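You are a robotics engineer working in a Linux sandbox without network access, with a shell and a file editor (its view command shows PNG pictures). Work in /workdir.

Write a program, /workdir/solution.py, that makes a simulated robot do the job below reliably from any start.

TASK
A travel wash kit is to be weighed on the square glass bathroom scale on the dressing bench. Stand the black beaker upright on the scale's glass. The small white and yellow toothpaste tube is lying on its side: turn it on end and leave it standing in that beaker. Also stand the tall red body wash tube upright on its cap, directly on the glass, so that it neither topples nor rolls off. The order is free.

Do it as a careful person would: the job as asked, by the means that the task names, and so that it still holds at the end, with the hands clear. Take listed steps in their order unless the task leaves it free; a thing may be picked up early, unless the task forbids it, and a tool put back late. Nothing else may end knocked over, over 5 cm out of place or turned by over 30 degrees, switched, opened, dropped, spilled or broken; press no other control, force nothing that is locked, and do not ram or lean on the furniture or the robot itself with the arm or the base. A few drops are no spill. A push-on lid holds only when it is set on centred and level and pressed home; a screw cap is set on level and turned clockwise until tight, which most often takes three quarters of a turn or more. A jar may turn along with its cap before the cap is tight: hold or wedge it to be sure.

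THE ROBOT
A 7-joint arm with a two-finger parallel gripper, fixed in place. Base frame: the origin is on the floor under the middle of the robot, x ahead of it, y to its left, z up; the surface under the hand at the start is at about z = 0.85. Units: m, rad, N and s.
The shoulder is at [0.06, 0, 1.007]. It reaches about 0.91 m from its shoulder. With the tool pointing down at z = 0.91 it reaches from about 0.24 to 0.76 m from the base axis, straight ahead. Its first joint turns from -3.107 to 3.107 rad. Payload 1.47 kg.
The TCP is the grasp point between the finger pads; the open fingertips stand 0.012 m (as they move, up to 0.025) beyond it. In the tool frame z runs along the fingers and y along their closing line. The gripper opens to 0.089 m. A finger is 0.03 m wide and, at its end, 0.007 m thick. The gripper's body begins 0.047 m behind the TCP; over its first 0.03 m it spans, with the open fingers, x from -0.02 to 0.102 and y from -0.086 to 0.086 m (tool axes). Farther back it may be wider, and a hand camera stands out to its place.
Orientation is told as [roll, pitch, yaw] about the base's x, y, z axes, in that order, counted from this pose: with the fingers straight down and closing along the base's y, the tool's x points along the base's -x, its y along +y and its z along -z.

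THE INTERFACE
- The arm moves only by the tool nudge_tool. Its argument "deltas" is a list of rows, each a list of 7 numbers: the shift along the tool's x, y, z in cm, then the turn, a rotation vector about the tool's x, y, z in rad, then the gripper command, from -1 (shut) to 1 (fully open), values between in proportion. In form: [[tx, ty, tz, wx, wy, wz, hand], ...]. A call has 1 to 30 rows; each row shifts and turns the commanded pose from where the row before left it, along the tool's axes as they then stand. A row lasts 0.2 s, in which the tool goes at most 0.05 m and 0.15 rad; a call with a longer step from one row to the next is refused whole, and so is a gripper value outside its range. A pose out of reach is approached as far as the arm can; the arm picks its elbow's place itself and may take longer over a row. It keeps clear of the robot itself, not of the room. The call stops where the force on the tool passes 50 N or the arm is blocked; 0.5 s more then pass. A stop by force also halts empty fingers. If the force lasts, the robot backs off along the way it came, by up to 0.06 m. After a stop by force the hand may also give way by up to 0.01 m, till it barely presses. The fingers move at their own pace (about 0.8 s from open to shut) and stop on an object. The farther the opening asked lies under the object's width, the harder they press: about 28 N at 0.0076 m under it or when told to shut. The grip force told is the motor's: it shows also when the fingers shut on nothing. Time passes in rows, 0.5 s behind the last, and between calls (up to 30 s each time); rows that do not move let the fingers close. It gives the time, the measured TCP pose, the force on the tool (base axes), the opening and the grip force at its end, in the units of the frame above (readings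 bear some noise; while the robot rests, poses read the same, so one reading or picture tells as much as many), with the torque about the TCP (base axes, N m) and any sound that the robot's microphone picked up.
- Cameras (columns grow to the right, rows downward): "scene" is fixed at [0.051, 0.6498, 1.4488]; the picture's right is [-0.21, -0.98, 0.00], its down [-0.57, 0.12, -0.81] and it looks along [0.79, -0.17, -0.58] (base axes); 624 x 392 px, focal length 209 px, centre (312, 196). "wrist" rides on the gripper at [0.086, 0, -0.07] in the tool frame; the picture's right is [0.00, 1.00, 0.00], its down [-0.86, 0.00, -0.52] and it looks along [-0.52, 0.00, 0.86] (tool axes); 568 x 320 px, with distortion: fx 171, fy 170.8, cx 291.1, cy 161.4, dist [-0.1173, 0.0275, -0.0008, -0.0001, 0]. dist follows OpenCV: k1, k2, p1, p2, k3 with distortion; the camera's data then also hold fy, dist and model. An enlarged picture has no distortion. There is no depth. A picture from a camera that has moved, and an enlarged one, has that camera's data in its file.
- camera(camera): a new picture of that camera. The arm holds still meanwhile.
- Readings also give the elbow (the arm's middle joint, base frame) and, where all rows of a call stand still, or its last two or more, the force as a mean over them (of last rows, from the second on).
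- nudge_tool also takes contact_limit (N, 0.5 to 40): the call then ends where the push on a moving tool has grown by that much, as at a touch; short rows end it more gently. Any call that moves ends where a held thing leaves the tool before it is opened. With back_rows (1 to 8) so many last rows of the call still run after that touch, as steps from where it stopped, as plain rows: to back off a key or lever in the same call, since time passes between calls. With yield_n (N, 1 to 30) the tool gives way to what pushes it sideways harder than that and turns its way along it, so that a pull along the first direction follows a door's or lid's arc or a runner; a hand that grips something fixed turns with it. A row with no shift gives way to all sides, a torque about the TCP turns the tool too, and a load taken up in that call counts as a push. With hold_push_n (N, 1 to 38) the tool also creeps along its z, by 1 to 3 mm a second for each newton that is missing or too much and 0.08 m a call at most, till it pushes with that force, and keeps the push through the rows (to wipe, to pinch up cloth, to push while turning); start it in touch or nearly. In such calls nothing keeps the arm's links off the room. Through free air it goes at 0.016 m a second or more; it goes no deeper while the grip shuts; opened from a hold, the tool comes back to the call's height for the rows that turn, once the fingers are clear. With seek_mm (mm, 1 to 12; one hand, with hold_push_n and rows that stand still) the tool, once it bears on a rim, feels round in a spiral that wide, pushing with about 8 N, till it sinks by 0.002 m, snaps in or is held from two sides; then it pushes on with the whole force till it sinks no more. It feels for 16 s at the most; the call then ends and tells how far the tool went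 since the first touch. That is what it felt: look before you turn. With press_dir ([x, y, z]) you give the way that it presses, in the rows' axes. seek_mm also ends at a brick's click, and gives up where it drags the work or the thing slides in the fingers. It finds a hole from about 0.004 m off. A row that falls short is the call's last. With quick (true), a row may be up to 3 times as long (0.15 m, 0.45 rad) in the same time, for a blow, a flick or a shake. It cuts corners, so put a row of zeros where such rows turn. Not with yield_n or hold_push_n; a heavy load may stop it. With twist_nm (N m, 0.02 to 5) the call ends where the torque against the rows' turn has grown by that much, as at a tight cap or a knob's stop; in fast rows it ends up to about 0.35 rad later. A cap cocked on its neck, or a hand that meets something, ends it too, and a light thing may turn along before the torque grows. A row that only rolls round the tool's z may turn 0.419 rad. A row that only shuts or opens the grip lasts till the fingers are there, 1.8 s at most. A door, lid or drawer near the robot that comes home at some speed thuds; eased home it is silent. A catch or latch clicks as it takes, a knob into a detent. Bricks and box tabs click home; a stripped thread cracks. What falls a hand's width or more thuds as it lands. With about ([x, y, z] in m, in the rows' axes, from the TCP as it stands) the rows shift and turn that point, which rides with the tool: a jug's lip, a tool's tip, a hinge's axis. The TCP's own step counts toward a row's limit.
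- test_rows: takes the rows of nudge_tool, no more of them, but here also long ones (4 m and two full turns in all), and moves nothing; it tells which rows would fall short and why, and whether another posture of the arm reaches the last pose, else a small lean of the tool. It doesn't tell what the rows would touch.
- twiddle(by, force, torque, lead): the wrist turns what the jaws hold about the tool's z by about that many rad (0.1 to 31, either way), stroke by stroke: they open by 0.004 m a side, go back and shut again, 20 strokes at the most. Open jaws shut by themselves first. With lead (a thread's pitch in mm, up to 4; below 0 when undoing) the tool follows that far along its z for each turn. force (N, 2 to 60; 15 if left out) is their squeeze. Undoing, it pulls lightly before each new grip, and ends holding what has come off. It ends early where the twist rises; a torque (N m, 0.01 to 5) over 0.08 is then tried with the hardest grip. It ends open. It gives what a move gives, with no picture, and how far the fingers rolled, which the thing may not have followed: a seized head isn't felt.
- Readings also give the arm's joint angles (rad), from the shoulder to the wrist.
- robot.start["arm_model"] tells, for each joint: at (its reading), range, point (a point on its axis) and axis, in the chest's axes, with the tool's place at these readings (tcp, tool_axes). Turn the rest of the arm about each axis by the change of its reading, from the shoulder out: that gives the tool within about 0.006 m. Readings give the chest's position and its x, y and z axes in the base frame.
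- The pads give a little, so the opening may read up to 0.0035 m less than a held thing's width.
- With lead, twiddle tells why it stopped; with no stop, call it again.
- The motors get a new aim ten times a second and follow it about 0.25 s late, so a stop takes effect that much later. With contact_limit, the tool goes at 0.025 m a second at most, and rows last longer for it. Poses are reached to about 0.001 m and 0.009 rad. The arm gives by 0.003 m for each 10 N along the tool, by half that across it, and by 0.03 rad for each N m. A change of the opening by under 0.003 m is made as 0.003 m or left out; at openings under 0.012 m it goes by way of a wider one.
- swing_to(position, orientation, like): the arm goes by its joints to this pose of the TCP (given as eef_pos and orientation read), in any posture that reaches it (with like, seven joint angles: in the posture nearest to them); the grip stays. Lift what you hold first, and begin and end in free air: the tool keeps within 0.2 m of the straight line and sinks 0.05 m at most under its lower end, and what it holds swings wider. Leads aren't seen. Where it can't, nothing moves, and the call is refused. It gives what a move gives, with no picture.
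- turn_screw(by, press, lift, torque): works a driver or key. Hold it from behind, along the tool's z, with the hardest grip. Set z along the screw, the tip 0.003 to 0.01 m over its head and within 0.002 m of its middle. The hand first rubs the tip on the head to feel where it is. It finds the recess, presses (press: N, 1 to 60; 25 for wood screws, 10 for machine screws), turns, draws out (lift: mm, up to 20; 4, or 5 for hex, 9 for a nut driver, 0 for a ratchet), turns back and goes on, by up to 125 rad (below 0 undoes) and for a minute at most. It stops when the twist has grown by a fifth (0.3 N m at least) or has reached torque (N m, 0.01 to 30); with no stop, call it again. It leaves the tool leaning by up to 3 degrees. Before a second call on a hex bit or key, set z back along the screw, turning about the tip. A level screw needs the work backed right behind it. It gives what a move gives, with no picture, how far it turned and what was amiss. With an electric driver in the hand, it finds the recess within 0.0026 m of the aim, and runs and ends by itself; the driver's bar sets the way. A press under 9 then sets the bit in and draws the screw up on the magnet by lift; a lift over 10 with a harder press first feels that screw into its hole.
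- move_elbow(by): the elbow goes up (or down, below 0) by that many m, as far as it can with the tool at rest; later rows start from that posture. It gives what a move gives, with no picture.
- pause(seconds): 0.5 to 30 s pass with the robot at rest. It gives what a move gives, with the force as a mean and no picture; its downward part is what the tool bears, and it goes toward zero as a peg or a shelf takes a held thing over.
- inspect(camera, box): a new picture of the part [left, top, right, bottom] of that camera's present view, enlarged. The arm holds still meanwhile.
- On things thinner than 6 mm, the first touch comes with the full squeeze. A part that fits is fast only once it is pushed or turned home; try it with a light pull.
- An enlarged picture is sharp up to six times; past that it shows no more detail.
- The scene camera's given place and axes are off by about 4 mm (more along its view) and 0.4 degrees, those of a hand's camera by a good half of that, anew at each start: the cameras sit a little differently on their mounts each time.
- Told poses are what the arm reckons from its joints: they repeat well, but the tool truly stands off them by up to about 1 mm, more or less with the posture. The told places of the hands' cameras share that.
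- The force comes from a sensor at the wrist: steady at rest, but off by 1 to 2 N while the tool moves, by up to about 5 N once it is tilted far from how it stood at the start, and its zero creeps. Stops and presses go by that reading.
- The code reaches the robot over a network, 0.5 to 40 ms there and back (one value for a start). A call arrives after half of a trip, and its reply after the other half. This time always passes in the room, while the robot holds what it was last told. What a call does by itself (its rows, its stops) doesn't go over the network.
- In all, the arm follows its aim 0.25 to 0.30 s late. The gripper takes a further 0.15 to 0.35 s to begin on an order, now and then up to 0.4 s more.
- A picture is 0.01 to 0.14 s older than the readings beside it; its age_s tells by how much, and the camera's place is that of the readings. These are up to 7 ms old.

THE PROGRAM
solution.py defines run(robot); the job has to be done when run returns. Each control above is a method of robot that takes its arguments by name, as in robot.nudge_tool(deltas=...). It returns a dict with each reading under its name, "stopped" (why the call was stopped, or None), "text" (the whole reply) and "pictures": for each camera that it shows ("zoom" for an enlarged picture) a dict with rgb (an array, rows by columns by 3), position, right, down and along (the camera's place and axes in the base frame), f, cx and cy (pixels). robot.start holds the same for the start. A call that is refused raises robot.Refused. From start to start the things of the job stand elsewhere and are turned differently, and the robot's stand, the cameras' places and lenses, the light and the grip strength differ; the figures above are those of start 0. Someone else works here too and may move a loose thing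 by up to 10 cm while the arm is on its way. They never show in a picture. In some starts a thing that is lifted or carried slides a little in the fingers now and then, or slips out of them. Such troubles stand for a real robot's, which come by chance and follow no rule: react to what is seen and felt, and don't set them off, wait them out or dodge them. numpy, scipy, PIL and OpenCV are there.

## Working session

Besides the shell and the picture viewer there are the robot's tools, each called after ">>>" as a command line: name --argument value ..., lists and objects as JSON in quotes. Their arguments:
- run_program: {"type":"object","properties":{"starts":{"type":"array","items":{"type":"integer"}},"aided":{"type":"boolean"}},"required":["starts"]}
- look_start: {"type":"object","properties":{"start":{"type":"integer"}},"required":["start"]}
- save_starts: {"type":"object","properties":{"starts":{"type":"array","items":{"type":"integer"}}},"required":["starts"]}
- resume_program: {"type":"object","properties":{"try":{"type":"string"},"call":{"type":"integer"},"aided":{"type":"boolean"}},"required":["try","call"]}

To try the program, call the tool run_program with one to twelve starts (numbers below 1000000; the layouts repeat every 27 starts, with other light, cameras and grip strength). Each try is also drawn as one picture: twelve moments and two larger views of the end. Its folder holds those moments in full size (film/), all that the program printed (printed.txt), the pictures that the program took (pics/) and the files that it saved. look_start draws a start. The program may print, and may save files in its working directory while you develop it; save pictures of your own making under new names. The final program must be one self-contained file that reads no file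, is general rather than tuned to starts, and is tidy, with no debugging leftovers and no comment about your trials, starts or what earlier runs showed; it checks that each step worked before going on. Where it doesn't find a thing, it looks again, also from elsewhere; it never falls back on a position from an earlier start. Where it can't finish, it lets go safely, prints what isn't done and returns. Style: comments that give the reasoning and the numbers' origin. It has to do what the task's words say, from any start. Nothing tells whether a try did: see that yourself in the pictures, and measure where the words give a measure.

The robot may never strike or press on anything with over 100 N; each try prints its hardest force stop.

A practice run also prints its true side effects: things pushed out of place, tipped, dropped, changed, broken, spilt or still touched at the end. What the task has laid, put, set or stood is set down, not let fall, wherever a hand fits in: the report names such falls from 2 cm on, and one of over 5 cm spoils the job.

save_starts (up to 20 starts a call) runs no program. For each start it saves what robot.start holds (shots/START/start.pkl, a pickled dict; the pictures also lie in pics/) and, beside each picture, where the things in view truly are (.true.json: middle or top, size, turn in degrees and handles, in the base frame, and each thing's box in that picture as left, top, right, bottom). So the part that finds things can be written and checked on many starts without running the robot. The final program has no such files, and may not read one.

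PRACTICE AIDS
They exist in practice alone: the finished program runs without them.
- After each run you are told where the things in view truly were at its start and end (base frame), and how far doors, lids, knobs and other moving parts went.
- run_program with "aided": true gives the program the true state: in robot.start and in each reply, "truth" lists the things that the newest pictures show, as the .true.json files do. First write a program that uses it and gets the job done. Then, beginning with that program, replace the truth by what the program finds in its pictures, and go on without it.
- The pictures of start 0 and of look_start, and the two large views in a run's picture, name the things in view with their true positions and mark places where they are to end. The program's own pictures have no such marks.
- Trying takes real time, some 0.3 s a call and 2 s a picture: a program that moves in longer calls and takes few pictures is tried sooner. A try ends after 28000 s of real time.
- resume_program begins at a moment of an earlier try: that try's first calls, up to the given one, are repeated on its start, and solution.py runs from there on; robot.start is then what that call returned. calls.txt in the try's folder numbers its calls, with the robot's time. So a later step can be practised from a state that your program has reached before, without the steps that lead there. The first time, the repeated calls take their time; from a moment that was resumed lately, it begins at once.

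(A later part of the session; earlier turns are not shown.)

>>> run_program --starts '[112,113,114,115,116,117,118,119,120,121,122,123]'

```text
start 112: the program ran to its end; ended at 291 s after 184 calls; force stops 0; side effects: none; picture: runs/013_start112/film.png
truly, at the start (base frame, m): beaker middle [0.653, -0.117, 0.898], turned 69.0 degrees; bathroom scale middle [0.456, 0.173, 0.862], turned -135.0 degrees; toothpaste tube middle [0.818, -0.155, 0.864], turned 146.0 degrees; body wash tube middle [0.305, 0.371, 0.952], turned 156.0 degrees; body wash flip cap middle [0.305, 0.371, 0.853], turned to -0.0 degrees (shut 0.0, open 130.0)
truly, at the end (base frame, m): beaker middle [0.512, 0.119, 0.923], turned 95.0 degrees; bathroom scale middle [0.456, 0.173, 0.862], turned -135.0 degrees; toothpaste tube middle [0.515, 0.112, 0.947], turned 104.0 degrees; body wash tube middle [0.459, 0.272, 0.977], turned 135.0 degrees
truly, parts that move: body wash flip cap turns from 0 (shut) to 130 (open) degrees: -0 at the start, -0 to -0 on the way, -0 at the end; toothpaste flip cap turns from 0 (shut) to 130 (open) degrees: 0 at the start, 0 to 0 on the way, -0 at the end; make-up mirror glass turns from 0 (shut) to 40 (open) degrees: 0 at the start, 0 to 0 on the way, 0 at the end; ultrasonic cleaner start button slides from 0 (shut) to 3 (open) mm: -0 at the start, -0 to -0 on the way, -0 at the end; steriliser start button slides from 0 (shut) to 3 (open) mm: -0 at the start, -0 to -0 on the way, -0 at the end; steriliser lid turns from 0 (shut) to 98 (open) degrees: -0 at the start, -0 to -0 on the way, -0 at the end; ultrasonic cleaner lid turns from 0 (shut) to 95 (open) degrees: -0 at the start, -0 to -0 on the way, -0 at the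 end; make-up mirror button slides from 0 (shut) to 3 (open) mm: -0 at the start, -0 to -0 on the way, -0 at the end
The beaker is not as expected; looking again.
Setback: the beaker has slipped in the fingers.
Setback: the toothpaste tube has slipped in the fingers.
Done: the beaker stands on the scale's glass.
Done: the toothpaste tube stands in the beaker on the scale.
Done: the body wash tube stands on the scale's glass.

start 113: the program ran to its end; ended at 212 s after 131 calls; force stops 0; side effects: none; picture: runs/013_start113/film.png
truly, at the start (base frame, m): beaker middle [0.696, 0.055, 0.898], turned 28.0 degrees; bathroom scale middle [0.456, 0.173, 0.862], turned -135.0 degrees; toothpaste tube middle [0.674, -0.116, 0.864], turned -177.0 degrees; body wash tube middle [0.267, 0.46, 0.952], turned 73.0 degrees
truly, at the end (base frame, m): beaker middle [0.508, 0.12, 0.923], turned 29.0 degrees; bathroom scale middle [0.456, 0.173, 0.862], turned -135.0 degrees; toothpaste tube middle [0.51, 0.112, 0.947], turned 105.0 degrees; body wash tube middle [0.453, 0.274, 0.977], turned 45.0 degrees; soaking beaker middle [0.41, 0.516, 0.893], turned -135.0 degrees; body wash flip cap middle [0.453, 0.274, 0.878], turned to -0.0 degrees (shut 0.0, open 130.0); cleaning tablet middle [0.315, 0.52, 0.853], turned -135.0 degrees; bangle middle [0.464, 0.434, 0.86], turned -135.0 degrees; cleaning tablet middle [0.298, 0.548, 0.853], turned -135.0 degrees
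truly, parts that move: toothpaste flip cap turns from 0 (shut) to 130 (open) degrees: 0 at the start, 0 to 0 on the way, -0 at the end; steriliser start button slides from 0 (shut) to 3 (open) mm: -0 at the start, -0 to -0 on the way, -0 at the end; make-up mirror button slides from 0 (shut) to 3 (open) mm: -0 at the start, -0 to -0 on the way, -0 at the end; ultrasonic cleaner start button slides from 0 (shut) to 3 (open) mm: -0 at the start, -0 to -0 on the way, -0 at the end; body wash flip cap turns from 0 (shut) to 130 (open) degrees: -0 at the start, -0 to -0 on the way, -0 at the end; ultrasonic cleaner lid turns from 0 (shut) to 95 (open) degrees: -0 at the start, -0 to -0 on the way, -0 at the end; roller heater switch turns from -10 (shut) to 10 (open) degrees: -10 at the start, -10 to -10 on the way, -10 at the end
The beaker is not as expected; looking again.
Setback: the toothpaste tube has slipped in the fingers.
Done: the beaker stands on the scale's glass.
Done: the toothpaste tube stands in the beaker on the scale.
Done: the body wash tube stands on the scale's glass.

start 114: the program ran to its end; ended at 170 s after 103 calls; force stops 0; side effects: none; picture: runs/013_start114/film.png
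truly, at the start (base frame, m): beaker middle [0.478, -0.391, 0.898], turned 66.0 degrees; bathroom scale middle [0.395, -0.2, 0.862], turned 180.0 degrees; toothpaste tube middle [0.422, -0.543, 0.864], turned 149.0 degrees; body wash tube middle [0.442, 0.152, 0.952], turned -134.0 degrees; comb middle [0.57, -0.265, 0.852], turned -92.0 degrees; brooch middle [0.563, -0.092, 0.858], turned 180.0 degrees; toothbrush middle [0.625, -0.27, 0.857], turned -85.0 degrees; signet ring middle [0.605, -0.095, 0.858], turned 180.0 degrees; trinket dish middle [0.585, -0.05, 0.857], turned -90.0 degrees; soother middle [0.567, -0.408, 0.863], turned -110.0 degrees; bangle middle [0.585, -0.022, 0.86], turned 180.0 degrees; ultrasonic cleaner start button middle [0.747, -0.1, 0.912], slid to -0.0 (shut 0.0, open 0.003); press-on nail middle [0.57, -0.483, 0.867], turned -90.0 degrees; soaking beaker middle [0.605, 0.075, 0.893], turned 180.0 degrees; press-on nail middle [0.57, -0.499, 0.867], turned -90.0 degrees; steriliser start button middle [0.763, -0.385, 0.898], slid to -0.0 (shut 0.0, open 0.003)
truly, at the end (base frame, m): beaker middle [0.392, -0.272, 0.923], turned 67.0 degrees; bathroom scale middle [0.395, -0.2, 0.862], turned 180.0 degrees; toothpaste tube middle [0.387, -0.273, 0.947], turned 44.0 degrees; body wash tube middle [0.47, -0.126, 0.977], turned -165.0 degrees; body wash flip cap middle [0.47, -0.126, 0.878], turned to -0.0 degrees (shut 0.0, open 130.0); comb middle [0.57, -0.265, 0.852], turned -92.0 degrees; brooch middle [0.563, -0.092, 0.858], turned 180.0 degrees
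truly, parts that move: ultrasonic cleaner start button slides from 0 (shut) to 3 (open) mm: -0 at the start, -0 to -0 on the way, -0 at the end; steriliser start button slides from 0 (shut) to 3 (open) mm: -0 at the start, -0 to -0 on the way, -0 at the end; body wash flip cap turns from 0 (shut) to 130 (open) degrees: -0 at the start, -0 to -0 on the way, -0 at the end; roller heater switch turns from -10 (shut) to 10 (open) degrees: -10 at the start, -10 to -10 on the way, -10 at the end; ultrasonic cleaner lid turns from 0 (shut) to 95 (open) degrees: -0 at the start, -0 to -0 on the way, -0 at the end; toothpaste flip cap turns from 0 (shut) to 130 (open) degrees: 0 at the start, 0 to 0 on the way, -0 at the end; teeth drawer slides from 0 (shut) to 380 (open) mm: 0 at the start, 0 to 0 on the way, 0 at the end; make-up drawer slides from 0 (shut) to 380 (open) mm: 0 at the start, 0 to 0 on the way, 0 at the end
Done: the beaker stands on the scale's glass.
Done: the toothpaste tube stands in the beaker on the scale.
Done: the body wash tube stands on the scale's glass.

start 115: the program ran to its end; ended at 120 s after 74 calls; force stops 0; side effects: none; picture: runs/013_start115/film.png
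truly, at the start (base frame, m): beaker middle [0.554, -0.013, 0.898], turned -40.0 degrees; bathroom scale middle [0.491, 0.209, 0.862], turned -135.0 degrees; toothpaste tube middle [0.746, -0.122, 0.864], turned -61.0 degrees; body wash tube middle [0.249, 0.481, 0.952], turned -74.0 degrees; brooch middle [0.534, 0.404, 0.858], turned -135.0 degrees; bangle middle [0.5, 0.469, 0.86], turned -135.0 degrees; soaking beaker middle [0.445, 0.552, 0.893], turned -135.0 degrees; body wash flip cap middle [0.249, 0.481, 0.853], turned to -0.0 degrees (shut 0.0, open 130.0); trinket dish middle [0.52, 0.449, 0.857], turned -45.0 degrees; signet ring middle [0.566, 0.431, 0.858], turned -135.0 degrees; cleaning tablet middle [0.35, 0.555, 0.853], turned -135.0 degrees; cleaning tablet middle [0.333, 0.583, 0.853], turned -135.0 degrees; cleaning tablet middle [0.305, 0.6, 0.853], turned -135.0 degrees; comb middle [0.661, 0.286, 0.852], turned -47.0 degrees; mouth guard middle [0.389, 0.627, 0.855], turned -75.0 degrees
truly, at the end (base frame, m): beaker middle [0.544, 0.155, 0.923], turned -26.0 degrees; bathroom scale middle [0.491, 0.209, 0.862], turned -135.0 degrees; toothpaste tube middle [0.548, 0.149, 0.947], turned 105.0 degrees; body wash tube middle [0.491, 0.312, 0.977], turned -106.0 degrees; body wash flip cap middle [0.491, 0.312, 0.878], turned to -0.0 degrees (shut 0.0, open 130.0)
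truly, parts that move: body wash flip cap turns from 0 (shut) to 130 (open) degrees: -0 at the start, -0 to -0 on the way, -0 at the end; toothpaste flip cap turns from 0 (shut) to 130 (open) degrees: 0 at the start, 0 to 0 on the way, -0 at the end; make-up mirror button slides from 0 (shut) to 3 (open) mm: -0 at the start, -0 to -0 on the way, -0 at the end; roller heater switch turns from -10 (shut) to 10 (open) degrees: -10 at the start, -10 to -10 on the way, -10 at the end; ultrasonic cleaner start button slides from 0 (shut) to 3 (open) mm: -0 at the start, -0 to -0 on the way, -0 at the end
Done: the beaker stands on the scale's glass.
Done: the toothpaste tube stands in the beaker on the scale.
Done: the body wash tube stands on the scale's glass.

start 116: the program ran to its end; ended at 162 s after 98 calls; force stops 0; side effects: none; picture: runs/013_start116/film.png
truly, at the start (base frame, m): beaker middle [0.432, 0.193, 0.898], turned -130.0 degrees; bathroom scale middle [0.272, 0.435, 0.862], turned 139.0 degrees; toothpaste tube middle [0.673, 0.134, 0.864], turned -81.0 degrees; body wash tube middle [0.075, 0.67, 0.952], turned -109.0 degrees
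truly, at the end (base frame, m): beaker middle [0.33, 0.385, 0.923], turned -94.0 degrees; bathroom scale middle [0.272, 0.435, 0.862], turned 139.0 degrees; toothpaste tube middle [0.337, 0.383, 0.947], turned 150.0 degrees; body wash tube middle [0.213, 0.486, 0.977], turned -135.0 degrees; body wash flip cap middle [0.213, 0.486, 0.878], turned to -0.0 degrees (shut 0.0, open 130.0)
truly, parts that move: toothpaste flip cap turns from 0 (shut) to 130 (open) degrees: 0 at the start, 0 to 0 on the way, -0 at the end; body wash flip cap turns from 0 (shut) to 130 (open) degrees: -0 at the start, -0 to -0 on the way, -0 at the end; steriliser start button slides from 0 (shut) to 3 (open) mm: -0 at the start, -0 to -0 on the way, -0 at the end; make-up mirror button slides from 0 (shut) to 3 (open) mm: -0 at the start, -0 to -0 on the way, -0 at the end; make-up mirror glass turns from 0 (shut) to 40 (open) degrees: 0 at the start, 0 to 0 on the way, 0 at the end; ultrasonic cleaner start button slides from 0 (shut) to 3 (open) mm: -0 at the start, -0 to -0 on the way, -0 at the end; steriliser lid turns from 0 (shut) to 98 (open) degrees: -0 at the start, -0 to -0 on the way, -0 at the end; nail lamp button slides from 0 (shut) to 3 (open) mm: -0 at the start, -0 to -0 on the way, -0 at the end
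Setback: the toothpaste tube has slipped in the fingers.
Done: the beaker stands on the scale's glass.
Done: the toothpaste tube stands in the beaker on the scale.
Done: the body wash tube stands on the scale's glass.

start 117: the program ran to its end; ended at 136 s after 84 calls; force stops 0; side effects: none; picture: runs/013_start117/film.png
truly, at the start (base frame, m): beaker middle [0.607, 0.048, 0.898], turned 92.0 degrees; bathroom scale middle [0.491, 0.209, 0.862], turned -135.0 degrees; toothpaste tube middle [0.681, -0.049, 0.864], turned 35.0 degrees; body wash tube middle [0.136, 0.494, 0.952], turned 21.0 degrees
truly, at the end (base frame, m): beaker middle [0.54, 0.158, 0.923], turned 106.0 degrees; bathroom scale middle [0.491, 0.209, 0.862], turned -135.0 degrees; toothpaste tube middle [0.537, 0.164, 0.947], turned -60.0 degrees; body wash tube middle [0.49, 0.316, 0.977], turned -30.0 degrees; soaking beaker middle [0.445, 0.552, 0.893], turned -135.0 degrees
truly, parts that move: toothpaste flip cap turns from 0 (shut) to 130 (open) degrees: 0 at the start, 0 to 0 on the way, -0 at the end; ultrasonic cleaner start button slides from 0 (shut) to 3 (open) mm: -0 at the start, -0 to -0 on the way, -0 at the end; straightener jaw turns from 0 (shut) to 11 (open) degrees: 11 at the start, 11 to 11 on the way, 11 at the end; body wash flip cap turns from 0 (shut) to 130 (open) degrees: -0 at the start, -0 to -0 on the way, -0 at the end; roller heater switch turns from -10 (shut) to 10 (open) degrees: -10 at the start, -10 to -10 on the way, -10 at the end
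Done: the beaker stands on the scale's glass.
Done: the toothpaste tube stands in the beaker on the scale.
Done: the body wash tube stands on the scale's glass.

start 118: the program ran to its end; ended at 214 s after 130 calls; force stops 0; side effects: none; picture: runs/013_start118/film.png
truly, at the start (base frame, m): beaker middle [0.751, -0.041, 0.898], turned -46.0 degrees; bathroom scale middle [0.481, 0.187, 0.862], turned 135.0 degrees; toothpaste tube middle [0.839, -0.228, 0.864], turned 145.0 degrees; body wash tube middle [0.22, 0.557, 0.952], turned 77.0 degrees; brooch middle [0.534, 0.404, 0.858], turned -135.0 degrees; bangle middle [0.5, 0.469, 0.86], turned -135.0 degrees; trinket dish middle [0.52, 0.449, 0.857], turned -45.0 degrees; signet ring middle [0.566, 0.431, 0.858], turned -135.0 degrees; comb middle [0.661, 0.287, 0.852], turned -47.0 degrees; soaking beaker middle [0.445, 0.552, 0.893], turned -135.0 degrees
truly, at the end (base frame, m): beaker middle [0.534, 0.134, 0.923], turned -27.0 degrees; bathroom scale middle [0.481, 0.187, 0.862], turned 135.0 degrees; toothpaste tube middle [0.538, 0.123, 0.947], turned 105.0 degrees; body wash tube middle [0.42, 0.238, 0.977], turned 30.0 degrees; body wash flip cap middle [0.42, 0.238, 0.878], turned to -0.0 degrees (shut 0.0, open 130.0); soaking beaker middle [0.445, 0.552, 0.893], turned -135.0 degrees
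truly, parts that move: toothpaste flip cap turns from 0 (shut) to 130 (open) degrees: 0 at the start, 0 to 0 on the way, -0 at the end; teeth drawer slides from 0 (shut) to 380 (open) mm: 0 at the start, 0 to 0 on the way, 0 at the end; make-up drawer slides from 0 (shut) to 380 (open) mm: 0 at the start, 0 to 0 on the way, 0 at the end; make-up mirror glass turns from 0 (shut) to 40 (open) degrees: 0 at the start, 0 to 0 on the way, 0 at the end; soaps drawer slides from 0 (shut) to 380 (open) mm: 0 at the start, 0 to 0 on the way, 0 at the end; ultrasonic cleaner start button slides from 0 (shut) to 3 (open) mm: -0 at the start, -0 to -0 on the way, -0 at the end; steriliser start button slides from 0 (shut) to 3 (open) mm: -0 at the start, -0 to -0 on the way, -0 at the end; make-up mirror button slides from 0 (shut) to 3 (open) mm: -0 at the start, -0 to -0 on the way, -0 at the end
Setback: the toothpaste tube has slipped in the fingers.
The toothpaste tube is not as expected; looking again.
Done: the beaker stands on the scale's glass.
Done: the toothpaste tube stands in the beaker on the scale.
Done: the body wash tube stands on the scale's glass.

start 119: the program ran to its end; ended at 167 s after 107 calls; force stops 0; side effects: none; picture: runs/013_start119/film.png
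truly, at the start (base frame, m): beaker middle [0.753, -0.056, 0.898], turned 139.0 degrees; bathroom scale middle [0.456, 0.244, 0.862], turned -135.0 degrees; toothpaste tube middle [0.736, -0.158, 0.864], turned 150.0 degrees; body wash tube middle [0.148, 0.424, 0.952], turned -25.0 degrees
truly, at the end (base frame, m): beaker middle [0.508, 0.193, 0.923], turned 171.0 degrees; bathroom scale middle [0.456, 0.244, 0.862], turned -135.0 degrees; toothpaste tube middle [0.509, 0.189, 0.947], turned 105.0 degrees; body wash tube middle [0.458, 0.35, 0.977], turned -60.0 degrees; body wash flip cap middle [0.458, 0.35, 0.878], turned to -0.0 degrees (shut 0.0, open 130.0)
truly, parts that move: toothpaste flip cap turns from 0 (shut) to 130 (open) degrees: 0 at the start, 0 to 0 on the way, -0 at the end; make-up mirror glass turns from 0 (shut) to 40 (open) degrees: 0 at the start, 0 to 0 on the way, 0 at the end; make-up mirror button slides from 0 (shut) to 3 (open) mm: -0 at the start, -0 to -0 on the way, -0 at the end; body wash flip cap turns from 0 (shut) to 130 (open) degrees: -0 at the start, -0 to -0 on the way, -0 at the end; ultrasonic cleaner start button slides from 0 (shut) to 3 (open) mm: -0 at the start, -0 to -0 on the way, -0 at the end
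Done: the beaker stands on the scale's glass.
Done: the toothpaste tube stands in the beaker on the scale.
Done: the body wash tube stands on the scale's glass.

start 120: the program ran to its end; ended at 145 s after 89 calls; force stops 0; side effects: none; picture: runs/013_start120/film.png
truly, at the start (base frame, m): beaker middle [0.412, -0.525, 0.898], turned 158.0 degrees; bathroom scale middle [0.365, -0.149, 0.862], turned -178.0 degrees; toothpaste tube middle [0.29, -0.603, 0.864], turned -145.0 degrees; body wash tube middle [0.481, 0.061, 0.952], turned -51.0 degrees
truly, at the end (base frame, m): beaker middle [0.366, -0.218, 0.923], turned -82.0 degrees; bathroom scale middle [0.365, -0.149, 0.862], turned -178.0 degrees; toothpaste tube middle [0.37, -0.216, 0.947], turned -165.0 degrees; body wash tube middle [0.439, -0.076, 0.977], turned -74.0 degrees; body wash flip cap middle [0.439, -0.076, 0.878], turned to -0.0 degrees (shut 0.0, open 130.0); brooch middle [0.563, -0.142, 0.858], turned 180.0 degrees; signet ring middle [0.605, -0.145, 0.858], turned 180.0 degrees; trinket dish middle [0.585, -0.1, 0.857], turned -90.0 degrees; bangle middle [0.585, -0.072, 0.86], turned 180.0 degrees; comb middle [0.57, -0.315, 0.852], turned -92.0 degrees
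truly, parts that move: body wash flip cap turns from 0 (shut) to 130 (open) degrees: -0 at the start, -0 to -0 on the way, -0 at the end; toothpaste flip cap turns from 0 (shut) to 130 (open) degrees: 0 at the start, 0 to 0 on the way, -0 at the end; ultrasonic cleaner start button slides from 0 (shut) to 3 (open) mm: -0 at the start, -0 to -0 on the way, -0 at the end; roller heater switch turns from -10 (shut) to 10 (open) degrees: -10 at the start, -10 to -10 on the way, -10 at the end
The beaker is not as expected; looking again.
Done: the beaker stands on the scale's glass.
Done: the toothpaste tube stands in the beaker on the scale.
Done: the body wash tube stands on the scale's glass.

start 121: the program ran to its end; ended at 120 s after 75 calls; force stops 0; side effects: none; picture: runs/013_start121/film.png
truly, at the start (base frame, m): beaker middle [0.549, 0.02, 0.898], turned -27.0 degrees; bathroom scale middle [0.262, 0.314, 0.862], turned 144.0 degrees; toothpaste tube middle [0.663, 0.061, 0.864], turned -26.0 degrees; body wash tube middle [0.046, 0.588, 0.952], turned -3.0 degrees
truly, at the end (base frame, m): beaker middle [0.32, 0.273, 0.923], turned 24.0 degrees; bathroom scale middle [0.262, 0.314, 0.862], turned 144.0 degrees; toothpaste tube middle [0.316, 0.273, 0.947], turned 150.0 degrees; body wash tube middle [0.198, 0.358, 0.977], turned -29.0 degrees; body wash flip cap middle [0.198, 0.358, 0.878], turned to -0.0 degrees (shut 0.0, open 130.0); brooch middle [0.357, 0.51, 0.858], turned -135.0 degrees; signet ring middle [0.389, 0.537, 0.858], turned -135.0 degrees
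truly, parts that move: toothpaste flip cap turns from 0 (shut) to 130 (open) degrees: 0 at the start, 0 to 0 on the way, -0 at the end; make-up mirror button slides from 0 (shut) to 3 (open) mm: -0 at the start, -0 to -0 on the way, -0 at the end; ultrasonic cleaner start button slides from 0 (shut) to 3 (open) mm: -0 at the start, -0 to -0 on the way, -0 at the end; body wash flip cap turns from 0 (shut) to 130 (open) degrees: -0 at the start, -0 to -0 on the way, -0 at the end; roller heater switch turns from -10 (shut) to 10 (open) degrees: -10 at the start, -10 to -10 on the way, -10 at the end
Done: the beaker stands on the scale's glass.
Done: the toothpaste tube stands in the beaker on the scale.
Done: the body wash tube stands on the scale's glass.

start 122: the program ran to its end; ended at 219 s after 134 calls; force stops 0; side effects: none; picture: runs/013_start122/film.png
truly, at the start (base frame, m): beaker middle [0.796, -0.119, 0.898], turned -149.0 degrees; bathroom scale middle [0.407, 0.17, 0.862], turned -136.0 degrees; toothpaste tube middle [0.718, 0.015, 0.864], turned 105.0 degrees; body wash tube middle [0.216, 0.525, 0.952], turned -16.0 degrees; brooch middle [0.499, 0.368, 0.858], turned -135.0 degrees; soaking beaker middle [0.41, 0.516, 0.893], turned -135.0 degrees; bangle middle [0.465, 0.433, 0.86], turned -135.0 degrees; trinket dish middle [0.484, 0.414, 0.857], turned -45.0 degrees
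truly, at the end (base frame, m): beaker middle [0.456, 0.121, 0.923], turned -23.0 degrees; bathroom scale middle [0.407, 0.17, 0.862], turned -136.0 degrees; toothpaste tube middle [0.457, 0.116, 0.947], turned 104.0 degrees; body wash tube middle [0.407, 0.278, 0.977], turned -45.0 degrees; body wash flip cap middle [0.407, 0.278, 0.878], turned to -0.0 degrees (shut 0.0, open 130.0); brooch middle [0.499, 0.368, 0.858], turned -135.0 degrees
truly, parts that move: toothpaste flip cap turns from 0 (shut) to 130 (open) degrees: 0 at the start, 0 to 0 on the way, -0 at the end; make-up mirror glass turns from 0 (shut) to 40 (open) degrees: 0 at the start, 0 to 0 on the way, 0 at the end; make-up mirror button slides from 0 (shut) to 3 (open) mm: -0 at the start, -0 to -0 on the way, -0 at the end; teeth drawer slides from 0 (shut) to 380 (open) mm: 0 at the start, 0 to 0 on the way, 0 at the end; make-up drawer slides from 0 (shut) to 380 (open) mm: 0 at the start, 0 to 0 on the way, 0 at the end; ultrasonic cleaner start button slides from 0 (shut) to 3 (open) mm: -0 at the start, -0 to -0 on the way, -0 at the end; ultrasonic cleaner lid turns from 0 (shut) to 95 (open) degrees: -0 at the start, -0 to -0 on the way, -0 at the end; steriliser lid turns from 0 (shut) to 98 (open) degrees: -0 at the start, -0 to -0 on the way, -0 at the end
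Setback: the toothpaste tube has slipped in the fingers.
Setback: the toothpaste tube has slipped in the fingers.
The body wash tube is not as expected; looking again.
Setback: could not get the fingers round the body wash tube.
Done: the beaker stands on the scale's glass.
Done: the toothpaste tube stands in the beaker on the scale.
Done: the body wash tube stands on the scale's glass.

start 123: the program ran to its end; ended at 169 s after 103 calls; force stops 0; side effects: none; picture: runs/013_start123/film.png
truly, at the start (base frame, m): beaker middle [0.754, 0.004, 0.898], turned -40.0 degrees; bathroom scale middle [0.491, 0.209, 0.862], turned -135.0 degrees; toothpaste tube middle [0.717, -0.112, 0.864], turned 17.0 degrees; body wash tube middle [0.243, 0.561, 0.952], turned 71.0 degrees
truly, at the end (base frame, m): beaker middle [0.546, 0.155, 0.923], turned -24.0 degrees; bathroom scale middle [0.491, 0.209, 0.862], turned -135.0 degrees; toothpaste tube middle [0.548, 0.162, 0.947], turned -90.0 degrees; body wash tube middle [0.491, 0.311, 0.977], turned 30.0 degrees; body wash flip cap middle [0.491, 0.311, 0.878], turned to -0.0 degrees (shut 0.0, open 130.0); soaking beaker middle [0.445, 0.552, 0.893], turned -135.0 degrees
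truly, parts that move: toothpaste flip cap turns from 0 (shut) to 130 (open) degrees: 0 at the start, 0 to 0 on the way, -0 at the end; teeth drawer slides from 0 (shut) to 380 (open) mm: 0 at the start, 0 to 0 on the way, 0 at the end; make-up drawer slides from 0 (shut) to 380 (open) mm: 0 at the start, 0 to 0 on the way, 0 at the end; ultrasonic cleaner start button slides from 0 (shut) to 3 (open) mm: -0 at the start, -0 to -0 on the way, -0 at the end; body wash flip cap turns from 0 (shut) to 130 (open) degrees: -0 at the start, -0 to -0 on the way, -0 at the end; roller heater switch turns from -10 (shut) to 10 (open) degrees: -10 at the start, -10 to -10 on the way, -10 at the end; ultrasonic cleaner lid turns from 0 (shut) to 95 (open) degrees: -0 at the start, -0 to -0 on the way, -0 at the end
The beaker is not as expected; looking again.
Setback: the toothpaste tube has slipped in the fingers.
Done: the beaker stands on the scale's glass.
Done: the toothpaste tube stands in the beaker on the scale.
Done: the body wash tube stands on the scale's glass.
```

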